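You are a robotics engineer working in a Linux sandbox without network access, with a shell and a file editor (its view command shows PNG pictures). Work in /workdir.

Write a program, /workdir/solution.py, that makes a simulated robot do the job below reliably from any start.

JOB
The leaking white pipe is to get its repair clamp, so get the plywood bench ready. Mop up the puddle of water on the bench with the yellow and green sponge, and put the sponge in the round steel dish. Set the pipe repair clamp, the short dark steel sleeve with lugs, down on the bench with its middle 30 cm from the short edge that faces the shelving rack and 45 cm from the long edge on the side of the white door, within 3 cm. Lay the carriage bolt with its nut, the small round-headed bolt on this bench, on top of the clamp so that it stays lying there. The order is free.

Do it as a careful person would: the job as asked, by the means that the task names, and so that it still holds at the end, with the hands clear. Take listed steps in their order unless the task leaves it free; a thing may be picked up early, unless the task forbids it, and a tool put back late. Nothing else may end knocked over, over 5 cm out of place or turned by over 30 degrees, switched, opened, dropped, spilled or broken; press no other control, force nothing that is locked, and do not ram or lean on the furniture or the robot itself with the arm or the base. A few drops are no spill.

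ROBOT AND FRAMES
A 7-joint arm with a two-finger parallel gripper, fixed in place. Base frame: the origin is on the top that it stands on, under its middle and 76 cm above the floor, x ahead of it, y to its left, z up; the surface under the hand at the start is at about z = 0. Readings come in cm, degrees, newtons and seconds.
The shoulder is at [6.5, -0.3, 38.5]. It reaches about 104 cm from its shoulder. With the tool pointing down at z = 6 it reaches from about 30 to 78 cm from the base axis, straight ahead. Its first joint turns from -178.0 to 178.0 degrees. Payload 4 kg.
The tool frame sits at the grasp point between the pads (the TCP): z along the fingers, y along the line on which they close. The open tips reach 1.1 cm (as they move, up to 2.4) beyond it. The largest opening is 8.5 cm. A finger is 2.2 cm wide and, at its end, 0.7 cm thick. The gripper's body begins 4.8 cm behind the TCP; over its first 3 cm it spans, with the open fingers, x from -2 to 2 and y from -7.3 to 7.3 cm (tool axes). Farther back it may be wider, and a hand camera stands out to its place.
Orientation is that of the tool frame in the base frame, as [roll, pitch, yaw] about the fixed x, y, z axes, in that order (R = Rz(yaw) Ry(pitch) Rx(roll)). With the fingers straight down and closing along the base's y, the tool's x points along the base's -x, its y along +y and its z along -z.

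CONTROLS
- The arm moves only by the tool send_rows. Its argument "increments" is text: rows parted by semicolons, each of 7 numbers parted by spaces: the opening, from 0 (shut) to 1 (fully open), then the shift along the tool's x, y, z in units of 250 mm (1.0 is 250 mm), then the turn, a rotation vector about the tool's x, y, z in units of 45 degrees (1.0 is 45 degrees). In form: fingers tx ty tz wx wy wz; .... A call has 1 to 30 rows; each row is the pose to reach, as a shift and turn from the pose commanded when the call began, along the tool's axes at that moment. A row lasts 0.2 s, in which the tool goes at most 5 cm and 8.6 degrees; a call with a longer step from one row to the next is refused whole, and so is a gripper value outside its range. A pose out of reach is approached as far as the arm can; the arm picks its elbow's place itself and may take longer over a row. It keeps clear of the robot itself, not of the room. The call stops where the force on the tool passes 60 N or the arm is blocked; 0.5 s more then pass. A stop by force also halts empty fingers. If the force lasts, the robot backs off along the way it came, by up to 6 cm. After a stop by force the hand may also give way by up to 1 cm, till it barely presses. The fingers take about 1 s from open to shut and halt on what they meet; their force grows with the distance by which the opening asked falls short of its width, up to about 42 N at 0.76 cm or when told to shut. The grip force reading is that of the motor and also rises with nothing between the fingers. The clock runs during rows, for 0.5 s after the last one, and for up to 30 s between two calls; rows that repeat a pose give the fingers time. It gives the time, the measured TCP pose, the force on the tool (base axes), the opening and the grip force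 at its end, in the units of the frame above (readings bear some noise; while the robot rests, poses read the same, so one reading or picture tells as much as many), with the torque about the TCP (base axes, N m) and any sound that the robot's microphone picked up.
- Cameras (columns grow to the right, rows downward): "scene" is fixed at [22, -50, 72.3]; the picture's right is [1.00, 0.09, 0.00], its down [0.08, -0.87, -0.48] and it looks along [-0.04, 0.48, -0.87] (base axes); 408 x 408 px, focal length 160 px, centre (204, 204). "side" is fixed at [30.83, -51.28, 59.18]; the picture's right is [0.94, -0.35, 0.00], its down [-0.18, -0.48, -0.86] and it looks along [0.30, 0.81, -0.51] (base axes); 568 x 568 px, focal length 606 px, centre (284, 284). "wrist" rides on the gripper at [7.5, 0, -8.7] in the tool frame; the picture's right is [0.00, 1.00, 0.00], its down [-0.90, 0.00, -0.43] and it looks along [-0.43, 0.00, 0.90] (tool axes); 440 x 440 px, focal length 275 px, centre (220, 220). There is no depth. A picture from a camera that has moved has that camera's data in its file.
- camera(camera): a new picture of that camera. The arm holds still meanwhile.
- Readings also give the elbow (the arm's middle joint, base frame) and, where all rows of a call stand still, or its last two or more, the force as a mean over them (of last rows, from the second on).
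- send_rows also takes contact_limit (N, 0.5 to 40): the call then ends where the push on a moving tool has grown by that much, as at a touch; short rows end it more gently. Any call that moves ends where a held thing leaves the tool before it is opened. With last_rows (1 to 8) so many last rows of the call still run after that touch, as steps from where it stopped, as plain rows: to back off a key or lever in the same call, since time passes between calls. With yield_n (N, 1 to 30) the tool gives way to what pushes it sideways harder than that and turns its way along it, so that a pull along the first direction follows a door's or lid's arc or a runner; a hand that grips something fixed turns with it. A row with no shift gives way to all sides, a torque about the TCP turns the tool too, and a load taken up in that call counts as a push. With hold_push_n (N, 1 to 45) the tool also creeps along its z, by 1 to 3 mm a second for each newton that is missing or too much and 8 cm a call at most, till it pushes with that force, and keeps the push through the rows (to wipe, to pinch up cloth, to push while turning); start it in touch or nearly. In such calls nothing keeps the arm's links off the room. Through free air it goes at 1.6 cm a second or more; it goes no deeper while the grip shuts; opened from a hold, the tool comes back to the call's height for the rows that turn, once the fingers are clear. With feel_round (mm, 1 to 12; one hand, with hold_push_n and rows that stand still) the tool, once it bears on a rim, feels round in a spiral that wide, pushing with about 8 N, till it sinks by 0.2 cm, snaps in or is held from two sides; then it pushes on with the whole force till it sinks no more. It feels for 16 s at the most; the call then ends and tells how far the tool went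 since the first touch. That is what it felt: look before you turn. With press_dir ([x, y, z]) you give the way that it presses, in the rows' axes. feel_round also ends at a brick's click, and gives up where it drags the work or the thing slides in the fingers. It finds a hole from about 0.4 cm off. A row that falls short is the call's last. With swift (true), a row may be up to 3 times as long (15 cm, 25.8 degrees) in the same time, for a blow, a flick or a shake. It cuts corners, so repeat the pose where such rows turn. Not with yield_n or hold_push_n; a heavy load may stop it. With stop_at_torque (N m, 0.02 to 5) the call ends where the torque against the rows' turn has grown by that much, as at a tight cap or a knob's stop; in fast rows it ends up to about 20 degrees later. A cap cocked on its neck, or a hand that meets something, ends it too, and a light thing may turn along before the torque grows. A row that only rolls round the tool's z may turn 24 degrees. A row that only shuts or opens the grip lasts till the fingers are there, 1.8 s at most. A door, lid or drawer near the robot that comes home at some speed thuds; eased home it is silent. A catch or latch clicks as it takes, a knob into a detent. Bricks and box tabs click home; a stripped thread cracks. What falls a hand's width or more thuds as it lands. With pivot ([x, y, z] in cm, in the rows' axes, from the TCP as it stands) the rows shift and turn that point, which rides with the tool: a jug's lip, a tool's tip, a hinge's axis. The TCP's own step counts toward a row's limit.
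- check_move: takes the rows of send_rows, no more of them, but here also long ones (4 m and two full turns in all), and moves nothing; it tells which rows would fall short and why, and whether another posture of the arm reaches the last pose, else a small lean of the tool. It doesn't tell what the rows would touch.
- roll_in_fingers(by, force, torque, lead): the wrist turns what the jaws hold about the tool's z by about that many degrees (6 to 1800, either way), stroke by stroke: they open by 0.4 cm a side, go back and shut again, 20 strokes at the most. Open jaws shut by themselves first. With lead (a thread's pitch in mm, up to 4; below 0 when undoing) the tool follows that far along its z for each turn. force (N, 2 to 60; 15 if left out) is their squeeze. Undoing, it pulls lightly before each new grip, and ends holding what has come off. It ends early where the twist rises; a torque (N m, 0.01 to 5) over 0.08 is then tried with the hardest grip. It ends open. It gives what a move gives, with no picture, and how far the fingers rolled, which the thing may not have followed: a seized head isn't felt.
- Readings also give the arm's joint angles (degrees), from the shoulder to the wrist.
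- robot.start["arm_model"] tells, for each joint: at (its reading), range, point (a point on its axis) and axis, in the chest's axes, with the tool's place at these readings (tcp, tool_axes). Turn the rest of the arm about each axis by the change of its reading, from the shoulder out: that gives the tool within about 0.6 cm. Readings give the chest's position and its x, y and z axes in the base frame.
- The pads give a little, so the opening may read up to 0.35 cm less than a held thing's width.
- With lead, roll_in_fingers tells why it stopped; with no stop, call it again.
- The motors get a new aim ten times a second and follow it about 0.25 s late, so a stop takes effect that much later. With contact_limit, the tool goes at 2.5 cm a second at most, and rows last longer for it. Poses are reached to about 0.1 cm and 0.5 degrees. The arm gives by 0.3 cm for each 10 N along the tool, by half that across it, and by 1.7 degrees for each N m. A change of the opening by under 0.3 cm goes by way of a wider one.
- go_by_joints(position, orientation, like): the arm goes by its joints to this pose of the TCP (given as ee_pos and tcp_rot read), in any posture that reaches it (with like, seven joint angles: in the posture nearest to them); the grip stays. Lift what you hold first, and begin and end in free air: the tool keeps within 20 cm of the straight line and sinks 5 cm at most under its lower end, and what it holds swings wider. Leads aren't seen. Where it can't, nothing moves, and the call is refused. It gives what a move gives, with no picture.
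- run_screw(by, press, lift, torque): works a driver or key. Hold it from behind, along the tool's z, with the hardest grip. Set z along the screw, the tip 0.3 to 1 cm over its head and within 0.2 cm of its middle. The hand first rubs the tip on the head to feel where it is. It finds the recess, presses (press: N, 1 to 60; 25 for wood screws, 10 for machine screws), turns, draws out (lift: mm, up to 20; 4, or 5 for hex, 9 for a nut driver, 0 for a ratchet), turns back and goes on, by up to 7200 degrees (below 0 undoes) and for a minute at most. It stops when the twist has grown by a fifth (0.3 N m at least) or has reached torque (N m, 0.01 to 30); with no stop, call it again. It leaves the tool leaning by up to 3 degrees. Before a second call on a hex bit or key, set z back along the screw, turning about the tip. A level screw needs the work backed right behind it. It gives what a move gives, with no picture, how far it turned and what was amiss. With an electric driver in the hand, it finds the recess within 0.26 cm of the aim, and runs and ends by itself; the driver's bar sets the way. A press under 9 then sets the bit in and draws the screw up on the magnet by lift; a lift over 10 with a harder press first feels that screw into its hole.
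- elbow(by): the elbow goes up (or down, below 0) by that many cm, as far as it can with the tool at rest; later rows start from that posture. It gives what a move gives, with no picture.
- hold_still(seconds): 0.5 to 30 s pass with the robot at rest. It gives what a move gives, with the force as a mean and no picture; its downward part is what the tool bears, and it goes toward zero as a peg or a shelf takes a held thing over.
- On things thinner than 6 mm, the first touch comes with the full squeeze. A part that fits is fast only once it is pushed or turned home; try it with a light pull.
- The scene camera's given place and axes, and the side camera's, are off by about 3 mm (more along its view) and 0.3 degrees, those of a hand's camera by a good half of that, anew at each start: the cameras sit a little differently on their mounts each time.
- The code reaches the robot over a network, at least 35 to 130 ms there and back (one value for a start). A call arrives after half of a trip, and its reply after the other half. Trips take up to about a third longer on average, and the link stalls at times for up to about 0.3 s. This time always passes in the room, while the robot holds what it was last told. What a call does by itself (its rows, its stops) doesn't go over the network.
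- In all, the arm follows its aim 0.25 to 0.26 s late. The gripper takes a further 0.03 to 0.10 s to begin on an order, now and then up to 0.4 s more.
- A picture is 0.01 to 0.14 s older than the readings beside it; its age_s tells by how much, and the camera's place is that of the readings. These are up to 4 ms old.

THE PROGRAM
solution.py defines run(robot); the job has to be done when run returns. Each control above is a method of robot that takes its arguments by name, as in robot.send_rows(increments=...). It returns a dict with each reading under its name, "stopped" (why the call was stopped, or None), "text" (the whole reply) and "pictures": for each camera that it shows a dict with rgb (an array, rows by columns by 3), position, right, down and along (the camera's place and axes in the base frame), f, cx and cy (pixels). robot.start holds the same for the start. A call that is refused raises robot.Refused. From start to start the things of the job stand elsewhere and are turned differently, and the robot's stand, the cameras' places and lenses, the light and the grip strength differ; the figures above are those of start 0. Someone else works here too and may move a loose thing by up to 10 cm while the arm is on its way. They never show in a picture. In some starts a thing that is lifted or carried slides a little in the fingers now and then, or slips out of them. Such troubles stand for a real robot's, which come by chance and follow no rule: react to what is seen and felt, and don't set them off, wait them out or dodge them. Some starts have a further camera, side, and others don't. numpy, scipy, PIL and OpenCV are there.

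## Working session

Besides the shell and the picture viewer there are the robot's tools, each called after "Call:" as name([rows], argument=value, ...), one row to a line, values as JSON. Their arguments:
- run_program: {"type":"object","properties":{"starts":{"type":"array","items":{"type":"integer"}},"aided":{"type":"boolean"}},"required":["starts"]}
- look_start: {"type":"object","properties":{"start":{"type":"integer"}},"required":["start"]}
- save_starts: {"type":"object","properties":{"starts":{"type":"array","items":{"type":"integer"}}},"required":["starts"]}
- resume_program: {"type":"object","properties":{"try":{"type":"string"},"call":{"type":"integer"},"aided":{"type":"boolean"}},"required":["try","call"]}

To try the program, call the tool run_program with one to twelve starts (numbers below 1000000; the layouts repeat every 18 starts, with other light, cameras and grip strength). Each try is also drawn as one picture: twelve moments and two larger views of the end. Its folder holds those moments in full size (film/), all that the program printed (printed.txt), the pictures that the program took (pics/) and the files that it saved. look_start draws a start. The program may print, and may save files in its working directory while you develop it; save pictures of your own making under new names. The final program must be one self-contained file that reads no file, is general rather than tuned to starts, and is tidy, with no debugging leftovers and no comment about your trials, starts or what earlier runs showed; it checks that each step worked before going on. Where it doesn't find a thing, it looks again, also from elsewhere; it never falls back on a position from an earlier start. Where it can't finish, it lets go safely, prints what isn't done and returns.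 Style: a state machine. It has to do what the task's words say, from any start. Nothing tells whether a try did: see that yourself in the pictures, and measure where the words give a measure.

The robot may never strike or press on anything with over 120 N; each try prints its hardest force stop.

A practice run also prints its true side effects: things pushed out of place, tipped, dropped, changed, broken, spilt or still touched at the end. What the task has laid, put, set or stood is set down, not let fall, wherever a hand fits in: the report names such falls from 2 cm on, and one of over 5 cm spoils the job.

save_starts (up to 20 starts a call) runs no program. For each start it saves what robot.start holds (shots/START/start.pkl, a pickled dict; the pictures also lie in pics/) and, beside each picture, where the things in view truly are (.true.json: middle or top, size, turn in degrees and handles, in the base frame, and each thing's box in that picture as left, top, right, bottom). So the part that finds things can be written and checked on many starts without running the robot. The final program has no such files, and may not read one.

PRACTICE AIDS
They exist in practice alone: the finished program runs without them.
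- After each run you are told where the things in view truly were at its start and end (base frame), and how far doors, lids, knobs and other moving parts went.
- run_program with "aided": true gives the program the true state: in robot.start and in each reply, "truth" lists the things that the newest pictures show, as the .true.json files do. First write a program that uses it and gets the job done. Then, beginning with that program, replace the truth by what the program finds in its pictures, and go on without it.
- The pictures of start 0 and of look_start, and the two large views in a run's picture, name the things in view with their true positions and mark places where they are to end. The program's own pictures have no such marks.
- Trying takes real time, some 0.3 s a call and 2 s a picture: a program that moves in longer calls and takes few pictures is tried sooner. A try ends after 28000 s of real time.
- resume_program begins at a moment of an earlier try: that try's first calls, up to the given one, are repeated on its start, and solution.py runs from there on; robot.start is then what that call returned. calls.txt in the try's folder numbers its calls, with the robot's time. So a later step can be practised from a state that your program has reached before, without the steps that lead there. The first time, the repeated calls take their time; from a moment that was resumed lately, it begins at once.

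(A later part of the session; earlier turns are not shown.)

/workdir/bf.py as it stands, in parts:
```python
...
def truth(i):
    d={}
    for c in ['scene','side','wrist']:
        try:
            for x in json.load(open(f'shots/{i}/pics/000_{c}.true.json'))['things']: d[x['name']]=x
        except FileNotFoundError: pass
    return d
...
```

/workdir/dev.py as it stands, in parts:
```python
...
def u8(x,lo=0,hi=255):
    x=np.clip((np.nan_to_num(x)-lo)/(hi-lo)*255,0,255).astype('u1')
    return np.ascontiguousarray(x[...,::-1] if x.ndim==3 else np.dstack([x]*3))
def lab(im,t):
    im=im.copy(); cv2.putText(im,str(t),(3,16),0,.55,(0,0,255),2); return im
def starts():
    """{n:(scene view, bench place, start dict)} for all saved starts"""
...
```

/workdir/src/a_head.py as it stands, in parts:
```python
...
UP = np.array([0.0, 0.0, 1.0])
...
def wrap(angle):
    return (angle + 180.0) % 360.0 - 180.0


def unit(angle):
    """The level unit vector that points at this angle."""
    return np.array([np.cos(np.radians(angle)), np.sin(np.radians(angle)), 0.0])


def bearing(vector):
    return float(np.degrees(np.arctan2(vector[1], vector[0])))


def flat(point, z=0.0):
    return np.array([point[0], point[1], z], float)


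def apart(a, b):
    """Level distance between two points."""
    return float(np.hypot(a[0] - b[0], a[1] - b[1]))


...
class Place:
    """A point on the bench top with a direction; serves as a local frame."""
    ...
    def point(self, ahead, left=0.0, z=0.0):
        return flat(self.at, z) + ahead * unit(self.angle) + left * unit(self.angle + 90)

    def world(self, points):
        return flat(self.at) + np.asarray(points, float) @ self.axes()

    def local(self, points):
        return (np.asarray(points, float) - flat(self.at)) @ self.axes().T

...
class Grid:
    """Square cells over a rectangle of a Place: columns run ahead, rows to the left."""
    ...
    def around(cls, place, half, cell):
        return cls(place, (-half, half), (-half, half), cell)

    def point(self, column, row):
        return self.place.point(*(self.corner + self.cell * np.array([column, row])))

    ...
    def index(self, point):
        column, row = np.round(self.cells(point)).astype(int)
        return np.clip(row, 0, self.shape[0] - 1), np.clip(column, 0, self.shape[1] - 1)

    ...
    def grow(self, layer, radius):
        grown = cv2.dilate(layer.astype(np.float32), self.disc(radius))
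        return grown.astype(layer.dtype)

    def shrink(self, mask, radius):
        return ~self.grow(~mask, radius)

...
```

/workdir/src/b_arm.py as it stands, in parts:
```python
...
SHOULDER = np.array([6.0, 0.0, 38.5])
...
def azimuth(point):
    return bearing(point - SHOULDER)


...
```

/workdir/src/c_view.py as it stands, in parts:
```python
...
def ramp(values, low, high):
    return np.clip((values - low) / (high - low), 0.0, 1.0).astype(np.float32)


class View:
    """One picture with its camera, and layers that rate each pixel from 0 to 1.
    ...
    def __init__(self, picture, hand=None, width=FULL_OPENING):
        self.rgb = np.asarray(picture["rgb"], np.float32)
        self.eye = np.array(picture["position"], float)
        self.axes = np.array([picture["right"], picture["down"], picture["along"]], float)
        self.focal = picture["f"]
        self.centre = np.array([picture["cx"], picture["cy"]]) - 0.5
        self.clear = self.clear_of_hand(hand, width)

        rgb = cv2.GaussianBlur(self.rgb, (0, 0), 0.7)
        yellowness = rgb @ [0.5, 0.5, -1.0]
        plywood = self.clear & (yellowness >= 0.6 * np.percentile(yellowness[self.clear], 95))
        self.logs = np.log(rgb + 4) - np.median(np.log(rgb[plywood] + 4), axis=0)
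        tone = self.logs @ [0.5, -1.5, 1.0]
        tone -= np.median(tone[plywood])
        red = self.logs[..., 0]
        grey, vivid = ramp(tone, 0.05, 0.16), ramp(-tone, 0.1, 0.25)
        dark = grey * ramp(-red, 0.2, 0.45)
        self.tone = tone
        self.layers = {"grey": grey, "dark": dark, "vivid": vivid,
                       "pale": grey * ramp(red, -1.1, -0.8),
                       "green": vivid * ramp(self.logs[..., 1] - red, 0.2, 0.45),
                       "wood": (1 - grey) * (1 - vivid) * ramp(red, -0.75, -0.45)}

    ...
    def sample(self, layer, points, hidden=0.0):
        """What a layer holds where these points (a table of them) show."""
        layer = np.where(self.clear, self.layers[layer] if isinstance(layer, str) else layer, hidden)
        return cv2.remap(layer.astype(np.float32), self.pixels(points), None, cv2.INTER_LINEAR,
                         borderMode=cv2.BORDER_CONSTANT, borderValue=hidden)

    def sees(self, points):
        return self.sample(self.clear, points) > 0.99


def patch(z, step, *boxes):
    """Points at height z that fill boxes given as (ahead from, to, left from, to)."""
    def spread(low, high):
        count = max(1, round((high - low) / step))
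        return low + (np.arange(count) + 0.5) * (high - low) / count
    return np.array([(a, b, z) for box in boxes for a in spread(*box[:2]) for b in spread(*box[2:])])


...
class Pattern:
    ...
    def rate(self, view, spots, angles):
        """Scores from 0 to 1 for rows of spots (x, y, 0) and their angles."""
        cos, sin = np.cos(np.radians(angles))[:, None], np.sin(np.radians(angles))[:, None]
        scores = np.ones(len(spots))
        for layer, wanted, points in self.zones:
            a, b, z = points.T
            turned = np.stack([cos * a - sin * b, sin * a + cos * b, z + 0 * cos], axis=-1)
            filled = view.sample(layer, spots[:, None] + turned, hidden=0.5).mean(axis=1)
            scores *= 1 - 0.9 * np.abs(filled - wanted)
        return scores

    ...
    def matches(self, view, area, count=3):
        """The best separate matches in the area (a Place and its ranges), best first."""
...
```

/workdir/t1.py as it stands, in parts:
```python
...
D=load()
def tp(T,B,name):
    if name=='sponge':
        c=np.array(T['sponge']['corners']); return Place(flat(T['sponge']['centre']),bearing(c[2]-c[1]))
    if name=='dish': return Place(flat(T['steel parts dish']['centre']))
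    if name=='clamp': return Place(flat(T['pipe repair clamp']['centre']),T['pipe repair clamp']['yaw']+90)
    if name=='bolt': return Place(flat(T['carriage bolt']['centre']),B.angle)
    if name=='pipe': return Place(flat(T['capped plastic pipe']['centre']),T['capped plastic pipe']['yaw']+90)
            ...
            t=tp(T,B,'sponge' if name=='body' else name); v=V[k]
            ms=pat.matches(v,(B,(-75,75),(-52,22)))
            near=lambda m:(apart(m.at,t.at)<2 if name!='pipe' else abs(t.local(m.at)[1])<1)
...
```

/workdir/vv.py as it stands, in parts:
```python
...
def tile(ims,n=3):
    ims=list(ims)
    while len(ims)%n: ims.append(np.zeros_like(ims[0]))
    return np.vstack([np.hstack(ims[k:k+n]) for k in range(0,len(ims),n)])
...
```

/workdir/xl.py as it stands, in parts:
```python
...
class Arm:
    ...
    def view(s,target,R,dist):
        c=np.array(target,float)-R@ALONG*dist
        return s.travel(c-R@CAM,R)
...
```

View /workdir/v/t.png

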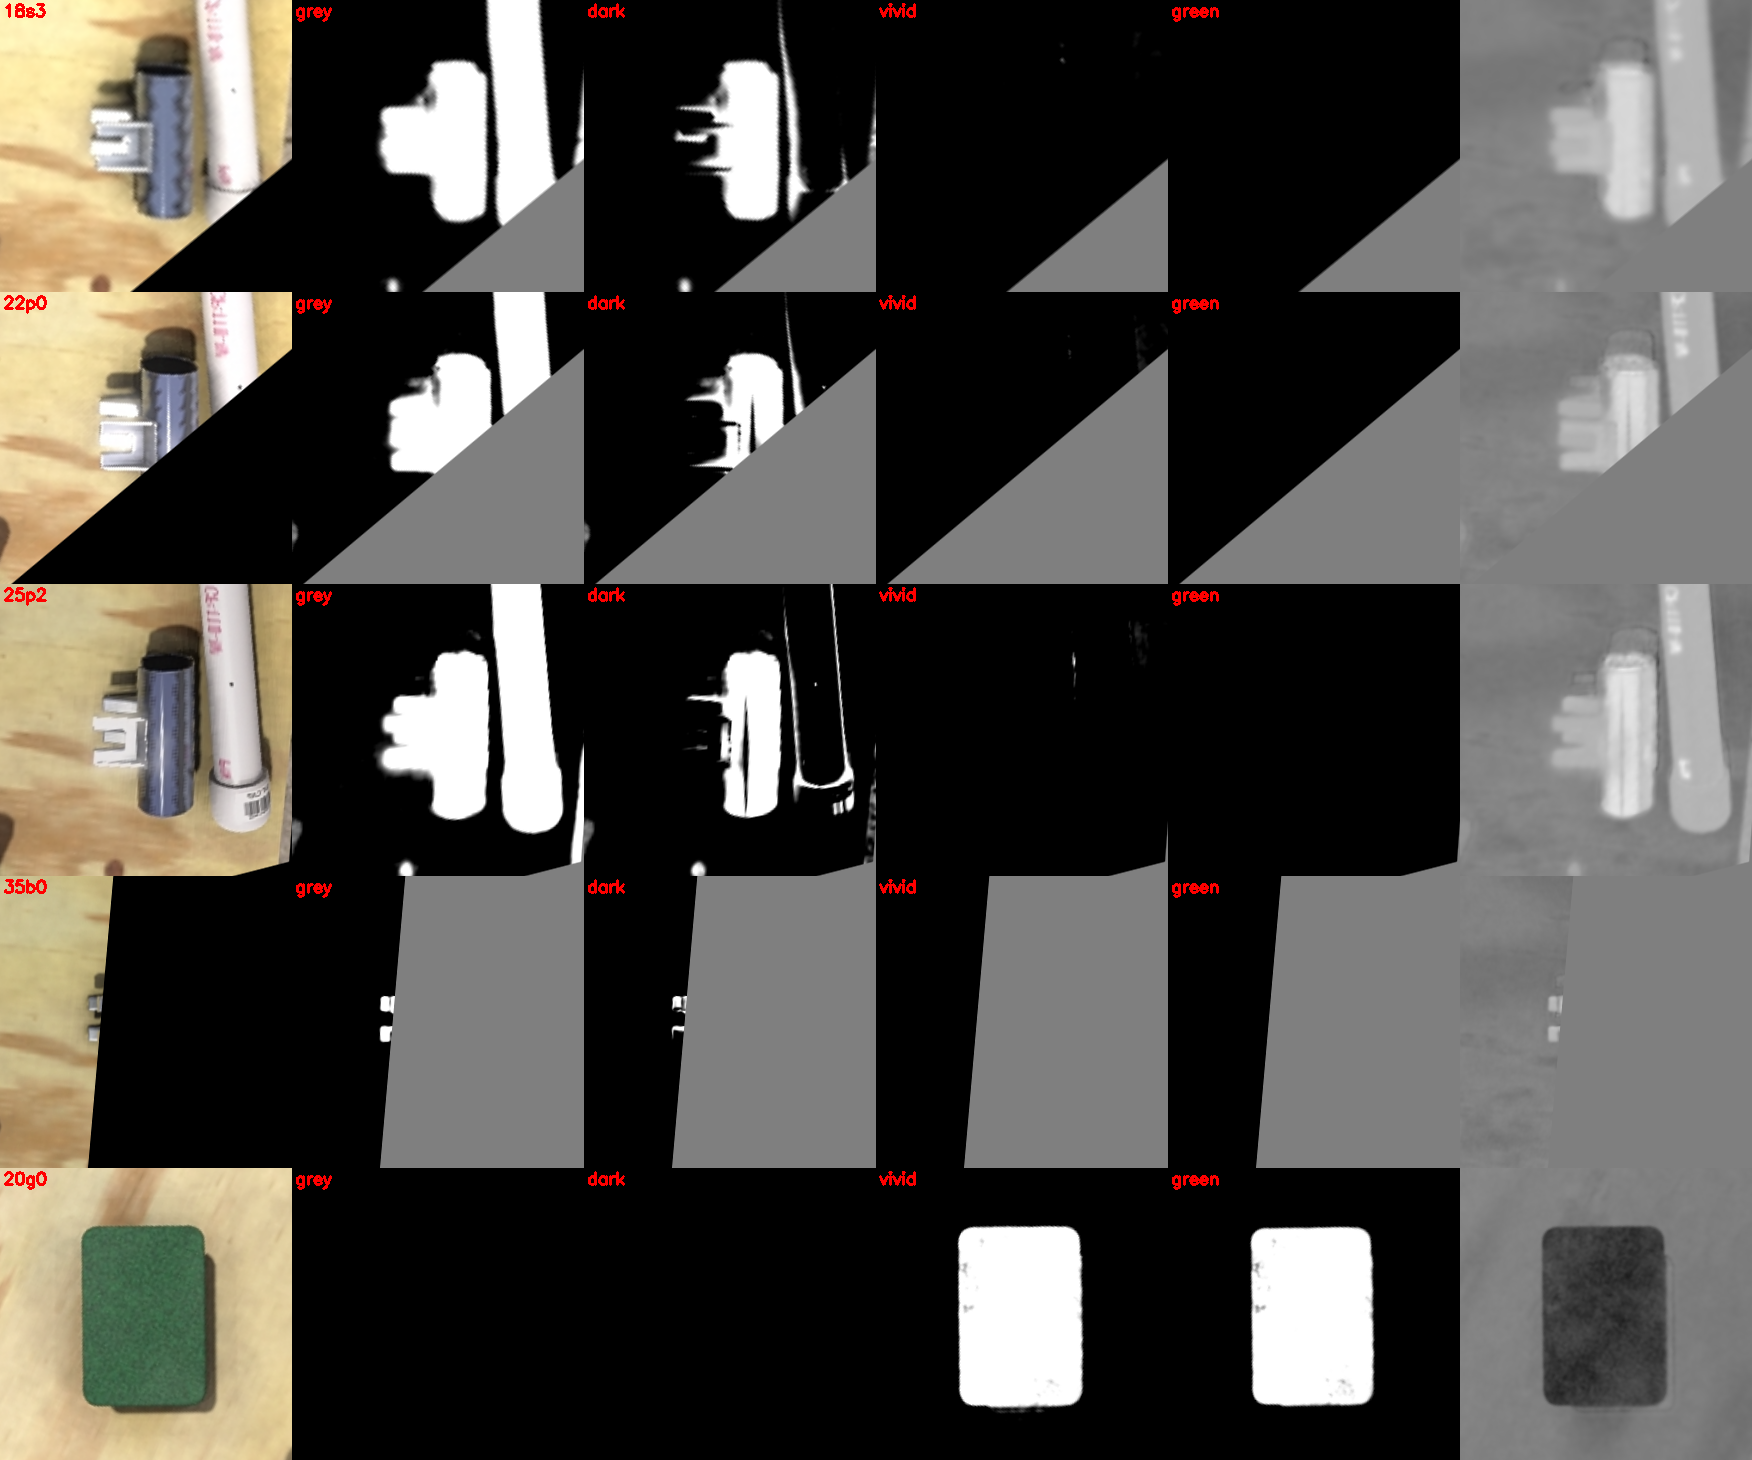

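```bash
cd /workdir && python - <<'E'
s=open('src/c_view.py').read()
s=s[:s.index("def patch(")].rstrip()+"\n"
s=s.replace("""        self.rgb = np.asarray(picture["rgb"], np.float32)
""","""        self.rgb = np.asarray(picture["rgb"], np.float32)
""").replace("yellowness = rgb @ [0.5, 0.5, -1.0]","yellowness = rgb @ np.float32([0.5, 0.5, -1.0])").replace("tone = self.logs @ [0.5, -1.5, 1.0]","tone = self.logs @ np.float32([0.5, -1.5, 1.0])")
open('src/c_view.py','w').write(s)
E
cat > src/d_pattern.py <<'E'


def patch(step, *boxes):
    """Points that fill boxes given as (ahead from, to, left from, to)."""
    def spread(low, high):
        count = max(1, round((high - low) / step))
        return low + (np.arange(count) + 0.5) * (high - low) / count
    return np.array([(a, b) for box in boxes for a in spread(*box[:2]) for b in spread(*box[2:])])


def flanks(step, *box):
    """A box and its mirror image on the right."""
    return patch(step, box, (box[0], box[1], -box[3], -box[2]))


def ring(*radii):
    return np.array([radius * unit(15 * (k + i / len(radii)))[:2]
                     for i, radius in enumerate(radii) for k in range(24)])


@dataclass(frozen=True)
class Pattern:
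    """What a thing looks like from above: zones that a layer must fill (1) or leave empty (0).

    A zone lists the heights between which the thing's outline runs there, so that it
    follows the outline in slanted views too. The first zone lies on the thing itself.
    """
    zones: tuple                        # (layer, 1 or 0, heights, points)
    step: float                         # spacing of the places tried
    angles: np.ndarray                  # the directions tried
    good: float                         # the least score that counts as found

    def rate(self, view, spots, angles, every=1):
        """Scores from 0 to 1 for rows of spots (x, y, 0) and their angles."""
        cos, sin = np.cos(np.radians(angles))[:, None], np.sin(np.radians(angles))[:, None]
        scores = np.ones(len(spots))
        for layer, wanted, heights, points in self.zones:
            a, b = points[::every].T
            points = spots[:, None] + np.stack([cos * a - sin * b, sin * a + cos * b, 0 * cos * a], axis=-1)
            seen = np.array([view.sample(layer, points + z * UP, hidden=0.5) for z in heights])
            misfit = 1 - seen.mean(axis=0) if wanted else seen.min(axis=0)
            scores *= 1 - 0.9 * misfit.mean(axis=1)
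        return scores

    def refine(self, view, place):
        offsets = np.array(list(product((0, -1, 1, -2, 2), repeat=3)), float)
        turn = self.angles[1] / 3 if len(self.angles) > 1 else 0.0
        for scale in (1, 0.6, 0.35, 0.2, 0.1):
            spots = place.world(offsets * [1, 1, 0] * scale * self.step / 2)
            angles = place.angle + offsets[:, 2] * scale * turn
            scores = self.rate(view, spots, angles)
            best = np.argmax(scores)
            place = Place(spots[best], wrap(angles[best]), scores[best])
        return place

    def find(self, view, area):
        """The best match in an area (a Place with its ranges ahead and left), or None."""
        grid = Grid(*area, self.step)
        layer, _, heights, points = self.zones[0]
        marked = view.sample(layer, grid.points + heights[-1] * UP) > 0.3
        spots = grid.points[grid.grow(marked, np.hypot(*points.T).min())][:30000]
        if len(spots) == 0:
            return None
        scores = np.array([self.rate(view, spots, np.full(len(spots), angle), 3) for angle in self.angles])
        places = []
        for _ in range(4):
            turn, spot = np.unravel_index(np.argmax(scores), scores.shape)
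            places.append(self.refine(view, Place(spots[spot], self.angles[turn])))
            same = np.linalg.norm(spots - spots[spot], axis=1) < 5 * self.step
            scores[np.ix_(np.abs(wrap(self.angles - self.angles[turn])) < 35, same)] = 0
        best = max(places, key=lambda place: place.score)
        return best if best.score >= self.good else None


def sponge_pattern(layer, heights):
    return Pattern(((layer, 1, heights, patch(0.45, (-4.5, 4.5, -3, 3))),
                    (layer, 0, heights, flanks(0.45, -4.5, 4.5, 3, 4)),
                    (layer, 0, heights, patch(0.45, (4.5, 5.5, -3, 3), (-5.5, -4.5, -3, 3)))),
                   1.0, np.arange(0, 180, 15), 0.6)


# Ahead is along the sponge, from the clamp's lugs to its sleeve, and from the bolt's head to its nut.
SPONGE_TOP = sponge_pattern("green", (2.6, 3.2))
SPONGE_BODY = sponge_pattern("vivid", (0.2, 3.2))
DISH = Pattern((("grey", 1, (4.2,), ring(5.8, 6.2, 6.6, 6.9, 7.2)),
                ("grey", 0, (4.2,), ring(7.5, 7.8, 8.1, 8.5, 8.9))), 1.0, np.zeros(1), 0.6)
CLAMP = Pattern((("dark", 1, (1.75,), patch(0.45, (-0.75, 2.35, -3.8, 3.8))),
                 ("grey", 1, (0.5, 2.85), flanks(0.25, -3.0, -1.0, 0.5, 1.3)),
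                 ("grey", 0, (0.3, 2.85), flanks(0.35, -3.0, -1.6, 1.3, 3.0)),
                 ("grey", 0, (0.3, 2.85), patch(0.25, (-4.0, -3.0, -1.3, 1.3))),
                 ("dark", 0, (0.5, 3.0), flanks(0.35, -0.75, 2.35, 3.8, 4.8)),
                 ("dark", 0, (1.2, 2.3), np.vstack([patch(0.35, (2.35, 3.05, -3.8, 3.8)),
                                                    flanks(0.35, -1.45, -0.75, 1.8, 3.8)]))),
                0.7, np.arange(0, 360, 15), 0.35)
BOLT = Pattern((("grey", 1, (1.3,), patch(0.25, (-1.85, 2.15, -0.4, 0.4))),
                ("grey", 0, (1.3,), patch(0.3, (-1.85, 2.15, 0.5, 1.4))),
                ("grey", 0, (1.3,), patch(0.3, (-1.85, 2.15, -1.4, -0.5))),
                ("grey", 0, (1.3,), patch(0.25, (2.15, 3.35, -0.4, 0.4))),
                ("grey", 0, (1.3,), patch(0.25, (-3.05, -1.85, -0.4, 0.4)))), 0.4, np.arange(0, 180, 15), 0.55)
PIPE = Pattern((("pale", 1, (1.6,), patch(0.65, (-10, 10, -1.3, 1.3))),
                ("pale", 0, (1.6,), patch(0.35, (-10, 10, 1.35, 2.05))),
                ("pale", 0, (1.6,), patch(0.35, (-10, 10, -2.05, -1.35)))), 1.0, np.arange(0, 180, 6), 0.55)
E
python - <<'E'
s=open('/workdir/t1.py').read()
s=s.replace("ms=pat.matches(v,(B,(-75,75),(-52,22)))","ms=[m for m in [pat.find(v,(B,(-75,75),(-52,22)))] if m]")
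s=s.replace("return Place(flat(T['sponge']['centre']),bearing(c[2]-c[1]))","return Place(flat(T['sponge']['centre']),bearing(max(c[2]-c[1],c[1]-c[0],key=np.linalg.norm)))")
open('/workdir/t1.py','w').write(s)
E
(python t1.py clamp s1,s2,s3,p0,p1,p2,c0,c1,b0,b1 > /tmp/o1 &  python t1.py sponge,body,dish s0,s1,s2,s3,g0,d0 >/tmp/o2; wait); cat /tmp/o1 /tmp/o2
python - <<'E'
from t1 import *
from bf import truth
for i in range(18):
    T=truth(i); t=tp(T,None,'sponge'); d=flat(T['steel parts dish']['centre'])
    print(i,round(apart(t.at,SHOULDER)),round(abs((t.angle-azimuth(t.at)+90)%180-90)),'az',round(azimuth(t.at)),'dish',round(apart(d,SHOULDER)),round(azimuth(d)))
E
```

```text
clamp s1 0 miss [] false [(0.32, 29, [45.0, -37.0]), (0.31, 23, [46.0, -37.0])]
clamp s2 6 miss [18, 20] mean [  0.83   0.82 -80.29   0.37] sd [ 0.38  0.62 36.03  0.13] min 0.27 false [(0.28, 20, [30.0, -46.0]), (0.27, 25, [45.0, -35.0])]
clamp s3 15 miss [] mean [ 0.26 -0.01 -0.35  0.71] sd [0.19 0.2  0.55 0.03] min 0.64 false []
clamp p0 15 miss [] mean [ 0.11 -0.22  0.82  0.38] sd [0.13 0.18 1.9  0.06] min 0.3 false []
clamp p1 15 miss [] mean [ 0.25 -0.02 -1.07  0.47] sd [0.14 0.18 0.96 0.05] min 0.4 false []
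clamp p2 15 miss [] mean [ 0.23 -0.01 -0.05  0.63] sd [0.14 0.15 0.56 0.04] min 0.51 false []
clamp c0 15 miss [] mean [ 0.17 -0.02 -0.47  0.85] sd [0.13 0.14 0.61 0.03] min 0.79 false []
clamp c1 15 miss [] mean [ 0.11 -0.01 -0.35  0.91] sd [0.14 0.11 0.37 0.04] min 0.85 false []
clamp b0 14 miss [] mean [ 0.1  -0.03 -0.27  0.39] sd [0.16 0.16 0.51 0.02] min 0.33 false [(0.25, 35, [16.0, -38.0])]
clamp b1 15 miss [] mean [0.21 0.26 5.95 0.21] sd [0.19 0.15 2.42 0.01] min 0.19 false []
t 174.12352991104126
sponge s0 2 miss [] mean [ 0.08  0.25 -0.88  0.48] sd [0.15 0.28 1.19 0.05] min 0.43 false [(0.3, 26, [-44.0, -24.0]), (0.29, 21, [37.0, -5.0])]
sponge s1 15 miss [] mean [-0.01  0.01  0.24  0.98] sd [0.14 0.23 0.36 0.01] min 0.96 false []
sponge s2 13 miss [] mean [-0.23  0.09  6.48  0.69] sd [ 0.46  0.44 23.66  0.26] min 0.35 false []
sponge s3 4 miss [] mean [-0.03  0.23  0.25  0.87] sd [0.09 0.19 0.94 0.11] min 0.75 false [(0.27, 35, [-25.0, -37.0]), (0.25, 25, [47.0, -8.0])]
sponge g0 15 miss [] mean [0.04 0.03 0.11 0.99] sd [0.14 0.15 0.28 0.01] min 0.96 false []
sponge d0 1 miss [] mean [ 1.85 -0.09 87.68  0.36] sd [0. 0. 0. 0.] min 0.36 false [(0.24, 25, [-37.0, -27.0])]
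t 30.879183292388916
body s0 0 miss [23] false [(0.6, 23, [33.0, -3.0]), (0.54, 18, [34.0, -2.0])]
body s1 15 miss [] mean [0.   0.01 0.41 0.82] sd [0.16 0.26 0.51 0.06] min 0.71 false []
body s2 10 miss [25] mean [-0.24 -0.05  2.65  0.69] sd [0.29 0.67 5.72 0.16] min 0.45 false [(0.57, 25, [48.0, -7.0]), (0.44, 23, [33.0, -4.0])]
body s3 4 miss [] mean [-0.17  0.38  0.38  0.74] sd [0.29 0.32 0.64 0.09] min 0.6 false [(0.36, 25, [44.0, -7.0]), (0.33, 35, [-19.0, -40.0])]
body g0 15 miss [] mean [0.04 0.03 0.11 0.88] sd [0.13 0.16 0.2  0.05] min 0.76 false []
body d0 0 miss [] false [(0.46, 18, [34.0, -1.0]), (0.27, 25, [-35.0, -26.0])]
t 39.4403235912323
dish s0 15 miss [] mean [ 0.01 -0.17  0.    0.86] sd [0.24 0.17 0.   0.07] min 0.65 false []
dish s1 14 miss [] mean [0.21 0.1  0.   0.7 ] sd [0.22 0.22 0.   0.17] min 0.46 false [(0.37, 31, [48.0, -41.0])]
dish s2 7 miss [] mean [ 0.38 -0.31  0.    0.6 ] sd [0.13 0.11 0.   0.1 ] min 0.49 false [(0.44, 35, [31.0, 4.0]), (0.41, 25, [27.0, -47.0])]
dish s3 14 miss [] mean [ 0.26 -0.39  0.    0.7 ] sd [0.13 0.19 0.   0.15] min 0.49 false [(0.39, 23, [27.0, -50.0])]
dish g0 4 miss [] mean [0.37 0.06 0.   0.49] sd [0.29 0.13 0.   0.09] min 0.39 false [(0.37, 29, [39.0, -21.0]), (0.37, 22, [37.0, -16.0])]
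dish d0 15 miss [] mean [ 0.06 -0.04  0.    0.91] sd [0.12 0.17 0.   0.04] min 0.79 false []
t 20.35887908935547
0 59 44 az 36 dish 42 22
1 70 41 az 49 dish 44 39
2 76 66 az 41 dish 39 28
3 67 17 az 35 dish 48 35
4 80 18 az 38 dish 51 25
5 62 42 az 37 dish 39 41
6 72 76 az 29 dish 52 50
7 68 64 az 44 dish 25 57
8 81 61 az 35 dish 26 34
9 73 14 az 53 dish 50 38
10 79 39 az 33 dish 36 25
11 82 23 az 38 dish 44 34
12 87 72 az 80 dish 26 58
13 83 73 az -48 dish 26 -92
14 82 45 az 32 dish 39 52
15 71 38 az 46 dish 33 89
16 85 84 az 46 dish 25 19
17 32 54 az 99 dish 32 -74
```

```bash
cd /workdir && cat > d7.py <<'E'
from t1 import *
ims=[]
poly=np.array([(10.4,-39.3),(11.5,-37.5),(13,-35.6),(15,-34.2),(17,-33.9),(18.6,-34.8),(19.2,-37),(19.2,-40),(18,-42.5),(16,-44),(14,-43.8),(12,-42),(10.6,-40.5)])
X1=[];X0=[]
for n,(V,T,B) in D.items():
    g=Grid(B,(-20,75),(-52,22),.25)
    mask=cv2.fillPoly(np.zeros(g.shape,'u1'),[np.round((poly-[-20,-52])/.25).astype('i4')],1)>0
    for k in('s0','s1','s2','s3','p0','p1','p2'):
        v=V[k]; L=np.dstack([v.sample(cv2.GaussianBlur(v.logs[...,c],(0,0),1),g.points) for c in range(3)]); ok=v.sees(g.points)&(abs(v.sample(v.tone,g.points))<.13)&(L[...,0]>-.5)
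        ok=g.shrink(ok,.5)
        X1.append(L[ok&g.shrink(mask,.6)][::3]); X0.append(L[ok&~g.grow(mask,1.5)][::53])
X1=np.vstack(X1);X0=np.vstack(X0); print(len(X1),len(X0),X1.mean(0),X0.mean(0))
np.savez('/tmp/x.npz',X1=X1,X0=X0)
w=np.linalg.solve(np.cov(X1.T)+np.cov(X0.T),X1.mean(0)-X0.mean(0)); w/=w@(X1.mean(0)-X0.mean(0)); print(w,np.percentile(X1@w,[1,5,50,95,99]),np.percentile(X0@w,[5,50,95,99]))
for a,b in[((1,0,0),(.5,-1.5,1)),((1,0,0),(-1,0,1)),((1,-1,0),(.5,-1.5,1))]:
    im=np.zeros((500,500,3),'u1')
    for X,c in((X0,(0,200,255)),(X1[::3],(255,100,0))):
        p=np.clip(np.stack([X@a*450+300,250-X@b*900],1).astype(int),0,499); im[p[:,1],p[:,0]]=c
    ims.append(lab(im,f'{a} {b}'))
cv2.imwrite('v/t.png',tile(ims,3))
E
python d7.py
```

```text
20426 65441 [-0.20598993 -0.21917573 -0.16716151] [-0.01321494 -0.02317667 -0.02052265]
[-5.87628005 -3.16881944  5.14110204] [0.58837348 0.79636983 1.04784198 1.28736697 1.40921657] [-0.27920859  0.04249464  0.33134292  0.73024099]
```

View /workdir/v/t.png

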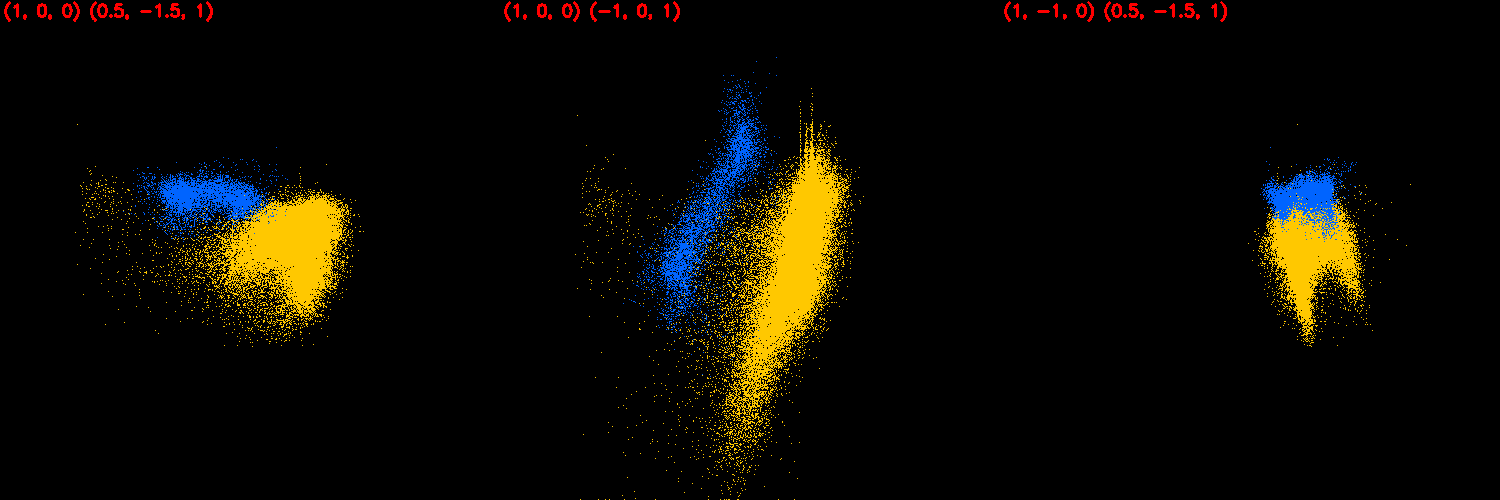

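```bash
cd /workdir && python - <<'E'
s=open('src/c_view.py').read()
s=s.replace("""        self.tone = tone
""","""        water = cv2.GaussianBlur(self.logs @ np.float32([-5.9, -3.2, 5.1]), (0, 0), 1.0)
        lit = cv2.erode(np.float32((water < 1.7) & (red > -0.5) & (np.abs(tone) < 0.13)), np.ones((5, 5)))
        self.tone = tone
""").replace("""ramp(red, -0.75, -0.45)}""","""ramp(red, -0.75, -0.45),
                       "lit": lit, "wet": lit * ramp(water, 0.35, 0.85)}""")
open('src/c_view.py','w').write(s)
s=open('src/d_pattern.py').read()
a=s.index("    def refine("); b=s.index("    def find(")
s=s[:a]+'''    def refine(self, view, place):
        turn = self.angles[1] / 3 if len(self.angles) > 1 else 0.0
        return climb(lambda spots, angles: self.rate(view, spots, angles), place, self.step / 2, turn)

'''+s[b:]
s=s.replace('''@dataclass(frozen=True)
class Pattern''','''def laid_out(points, spots, angles):
    """A table of the local points (columns) at each of the spots and angles (rows)."""
    cos, sin = np.cos(np.radians(angles))[:, None], np.sin(np.radians(angles))[:, None]
    a, b = points.T
    return spots[:, None] + np.stack([cos * a - sin * b, sin * a + cos * b, 0 * cos * a], axis=-1)


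def climb(rate, place, step, turn):
    """The best rated place near this one, found in ever finer steps."""
    offsets = np.array(list(product((0, -1, 1, -2, 2), repeat=3)), float)
    for scale in (1, 0.6, 0.35, 0.2, 0.1):
        spots = place.world(offsets * [1, 1, 0] * scale * step)
        angles = place.angle + offsets[:, 2] * scale * turn
        scores = rate(spots, angles)
        best = np.argmax(scores)
        place = Place(spots[best], wrap(angles[best]), scores[best])
    return place


@dataclass(frozen=True)
class Pattern''')
s=s.replace('''        cos, sin = np.cos(np.radians(angles))[:, None], np.sin(np.radians(angles))[:, None]
        scores = np.ones(len(spots))''','''        scores = np.ones(len(spots))''').replace('''            a, b = points[::every].T
            points = spots[:, None] + np.stack([cos * a - sin * b, sin * a + cos * b, 0 * cos * a], axis=-1)
''','''            points = laid_out(points[::every], spots, angles)
''').replace("np.arange(0, 360, 15), 0.35)","np.arange(0, 360, 15), 0.45)").replace("np.arange(0, 180, 15), 0.55)","np.arange(0, 180, 15), 0.6)")
s=s.replace("patch(0.45, (-0.75, 2.35, -3.8, 3.8))","patch(0.45, (-0.7, 2.45, -3.8, 3.8))").replace("flanks(0.25, -3.0, -1.0, 0.5, 1.3)","flanks(0.25, -2.9, -1.0, 0.5, 1.3)").replace("flanks(0.35, -3.0, -1.6, 1.3, 3.0)","flanks(0.35, -2.9, -1.5, 1.3, 3.0)").replace("(-4.0, -3.0, -1.3, 1.3)","(-3.9, -2.9, -1.3, 1.3)").replace("flanks(0.35, -0.75, 2.35, 3.8, 4.8)","flanks(0.35, -0.7, 2.45, 3.8, 4.8)").replace("(2.35, 3.05, -3.8, 3.8)","(2.45, 3.15, -3.8, 3.8)").replace("flanks(0.35, -1.45, -0.75, 1.8, 3.8)","flanks(0.35, -1.4, -0.7, 1.8, 3.8)")
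open('src/d_pattern.py','w').write(s)
E
cat > src/e_bench.py <<'E'


# --------------------------------------------------------------------- bench

HALF_LENGTH, HALF_WIDTH = 76.0, 38.0    # the bench's frame: ahead to the rack, left to the door


def whole(bench):
    return bench, (1 - HALF_LENGTH, HALF_LENGTH - 1), (1 - HALF_WIDTH, HALF_WIDTH - 1)


def find_bench(view):
    """The bench's frame from an overview; the hose lies at the corner away from rack and door."""
    fits = []
    for angle in range(0, 180, 2):
        grid = Grid.around(Place(np.zeros(3), angle), 150, 2.0)
        plywood = view.sample("wood", grid.points, hidden=0.2) - 0.2
        filled = cv2.blur(plywood, (int(HALF_LENGTH) + 1, int(HALF_WIDTH) + 1), borderType=cv2.BORDER_CONSTANT)
        _, score, _, cell = cv2.minMaxLoc(filled)
        fits.append(Place(grid.point(*cell), angle, score))
    bench = max(fits, key=lambda fit: fit.score)
    if bench.score < 0.25:
        return None
    bench = fit_edges(bench, [view])
    grid = Grid(*whole(bench), 0.5)
    vivid = view.sample("vivid", grid.points) > 0.4
    hose = vivid & ~grid.grow(grid.shrink(vivid, 2.5), 5.0)
    return bench if (grid.ahead + grid.left)[hose].sum() <= 0 else replace(bench, angle=bench.angle + 180)


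def fit_edges(bench, views):
    """Sets the bench's outline on the plywood's edges in these views."""
    def rim(inset):
        length, width = np.arange(3 - HALF_LENGTH, HALF_LENGTH - 2, 3), np.arange(3 - HALF_WIDTH, HALF_WIDTH - 2, 3)
        return np.array([point for depth in (0.3, 0.9, 1.5, 2.1) for side in (-1, 1) for point in
                         [*((a, side * (HALF_WIDTH - inset * depth)) for a in length),
                          *((side * (HALF_LENGTH - inset * depth), b) for b in width)]])

    def rate(spots, angles):
        inner, outer = laid_out(rim(1), spots, angles), laid_out(rim(-1), spots, angles)
        return sum(np.maximum(view.sample("wood", inner, 0.0) - view.sample("wood", outer, 1.0), 0).mean(axis=1)
                   for view in views)

    return climb(rate, bench, 1.2, 0.8)


class HeightMap:
    """How high things may stand on the bench: all space through which no bare plywood was seen."""
    LEVELS = np.arange(0.5, 8.0)

    def __init__(self, bench):
        self.grid = Grid(*whole(bench), 0.5)
        self.doubts = np.full((len(self.LEVELS), *self.grid.shape), 3)

    def add(self, view):
        """Plywood clears a cell; it fills again if three later views show something there."""
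        foreign = np.maximum(view.layers["grey"], view.layers["vivid"])
        for doubts, z in zip(self.doubts, self.LEVELS):
            points = self.grid.points + z * UP
            seen = self.grid.shrink(view.sees(points), 1.0)
            filled = self.grid.grow(view.sample(foreign, points) > 0.5, 0.5)
            doubts[seen] = np.where(filled, doubts + 1, 0)[seen]

    def heights(self):
        return ((self.doubts >= 3) * (self.LEVELS[:, None, None] + 0.5)).max(axis=0)


def water_map(views, grid):
    """Which cells are wet, and which cells any view shows in full light."""
    lit = sum(view.sample("lit", grid.points) for view in views)
    wet = sum(view.sample("wet", grid.points) for view in views) > 0.5 * np.maximum(lit, 0.5)
    return wet, lit > 0.5
E
cat > t2.py <<'E'
from t1 import *
if sys.argv[1]=='scene':
  for n,(_,B,s) in starts().items():
    v=View(s['pictures']['scene']); b=find_bench(v); G=B.point(46,-21.9)
    print(n,round(b.score,2),B.local(b.at)[:2].round(1),round(wrap(b.angle-B.angle),1),'goal err',B.local(b.point(46,-7))[:2].round(1)-[46,-21.9])
else:
  ims=[]
  for n,(V,T,B) in D.items():
    b=find_bench(V['scene0']); vs=[V[k] for k in('s0','s1','s2','s3')]; b=fit_edges(b,vs)
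    print(n,round(b.score,2),B.local(b.at)[:2].round(1),round(wrap(b.angle-B.angle),1),'goal err',(B.local(b.point(46,-7))[:2]-[46,-21.9]).round(2))
    if n in(18,21,25,30,35):
        m=HeightMap(b)
        for v in vs: m.add(v)
        h1=m.heights(); wet,lit=water_map(vs,m.grid)
        for k in('p0','p1','p2','g0'): m.add(V[k])
        ims+=[cv2.resize(lab(u8(x,0,8)[::-1],n),None,fx=2,fy=2,interpolation=0) for x in(h1,m.heights(),wet*6+lit*2)]
  cv2.imwrite('v/t.png',tile(ims,3))
E
(python t2.py scene > /tmp/o1 & python t2.py w > /tmp/o2; wait); cat /tmp/o1 /tmp/o2
```

```text
0 0.62 [  0.8 -14.3] 0.0 goal err [0.8 0.6]
1 0.6 [  0.1 -14.5] 0.1 goal err [0.1 0.5]
2 0.54 [  0.1 -15.2] 0.1 goal err [ 0.1 -0.2]
3 0.6 [ -0.5 -14.7] 0.3 goal err [-0.5  0.4]
4 0.67 [  0.2 -15.5] -0.2 goal err [ 0.2 -0.7]
5 0.48 [  0.1 -14.9] -0.2 goal err [ 0.  -0.1]
6 0.51 [  0.5 -14.8] -0.4 goal err [ 0.4 -0.3]
7 0.55 [ -0.1 -14.7] 0.2 goal err [0.  0.4]
8 0.71 [  0.3 -14.7] 0.0 goal err [0.3 0.2]
9 0.52 [  0.4 -14.7] -0.1 goal err [0.3 0.1]
10 0.56 [  0.7 -14.5] 0.3 goal err [0.8 0.7]
11 0.62 [  0.4 -14.9] 0.1 goal err [0.4 0.1]
12 0.54 [  0.5 -15.1] 0.3 goal err [0.5 0. ]
13 0.63 [  0.3 -14.8] -0.2 goal err [0.3 0. ]
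14 0.66 [  0.5 -13.9] 0.0 goal err [0.5 1. ]
15 0.61 [  0.2 -15.2] 0.2 goal err [ 0.2 -0.2]
16 0.63 [  0.7 -15. ] 0.3 goal err [0.8 0.1]
17 0.48 [  0.3 -14.3] -0.1 goal err [0.3 0.5]
100 0.51 [ -0.3 -14.2] -0.1 goal err [-0.3  0.6]
101 0.62 [  0.1 -15.1] 0.1 goal err [ 0.1 -0.1]
102 0.55 [  0.2 -14.9] 0.4 goal err [0.3 0.3]
103 0.55 [  0.1 -15.2] 0.7 goal err [0.2 0.2]
104 0.56 [  0.7 -14.5] 0.2 goal err [0.7 0.5]
105 0.65 [ -0.1 -14.2] 0.0 goal err [-0.1  0.7]
106 0.61 [  0.4 -14.7] 0.2 goal err [0.5 0.3]
107 0.48 [  1.  -14.7] 0.0 goal err [1.  0.2]
108 0.63 [  0.3 -14.5] 0.3 goal err [0.3 0.7]
109 0.56 [  0.1 -14.5] 0.1 goal err [0.1 0.5]
110 0.47 [  0.4 -14.3] 0.2 goal err [0.4 0.8]
111 0.64 [ -0.3 -14.6] 0.1 goal err [-0.3  0.4]
112 0.51 [ -0.5 -14.3] -0.1 goal err [-0.5  0.6]
113 0.42 [  0.5 -14.9] -0.5 goal err [ 0.4 -0.4]
114 0.47 [  0.4 -14.2] 0.1 goal err [0.4 0.8]
115 0.51 [  0.9 -13.8] 0.3 goal err [0.9 1.4]
116 0.72 [ -0.2 -15. ] 0.2 goal err [-0.1  0.1]
117 0.52 [  0.7 -14.8] 0.2 goal err [0.7 0.2]
118 0.39 [ -0.1 -14.2] 0.0 goal err [-0.1  0.7]
119 0.62 [ -0.1 -14.3] 0.1 goal err [-0.1  0.7]
18 0.51 [ -0.4 -14.7] -0.0 goal err [-0.42  0.22]
19 0.49 [  0.2 -14.9] 0.2 goal err [0.24 0.14]
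20 0.54 [  0.1 -14.8] 0.0 goal err [0.13 0.12]
21 0.51 [  0.1 -14.9] 0.2 goal err [0.12 0.09]
22 0.52 [  0.1 -15. ] 0.0 goal err [ 0.05 -0.1 ]
23 0.53 [  0.1 -14.6] 0.1 goal err [0.07 0.35]
24 0.58 [  0.1 -14.6] 0.0 goal err [0.15 0.36]
25 0.49 [  0.  -14.5] 0.0 goal err [0.01 0.45]
26 0.52 [ -0.1 -14.8] 0.2 goal err [-0.05  0.31]
27 0.48 [  0.3 -14.7] 0.2 goal err [0.31 0.28]
29 0.58 [  0.2 -14.9] 0.1 goal err [0.23 0.08]
30 0.49 [ -0.  -14.4] 0.2 goal err [-0.    0.61]
31 0.49 [  0.6 -14.6] 0.2 goal err [0.65 0.48]
34 0.49 [ -0.  -14.4] 0.1 goal err [-0.02  0.57]
35 0.53 [  0.  -14.4] -0.2 goal err [-0.01  0.28]
```

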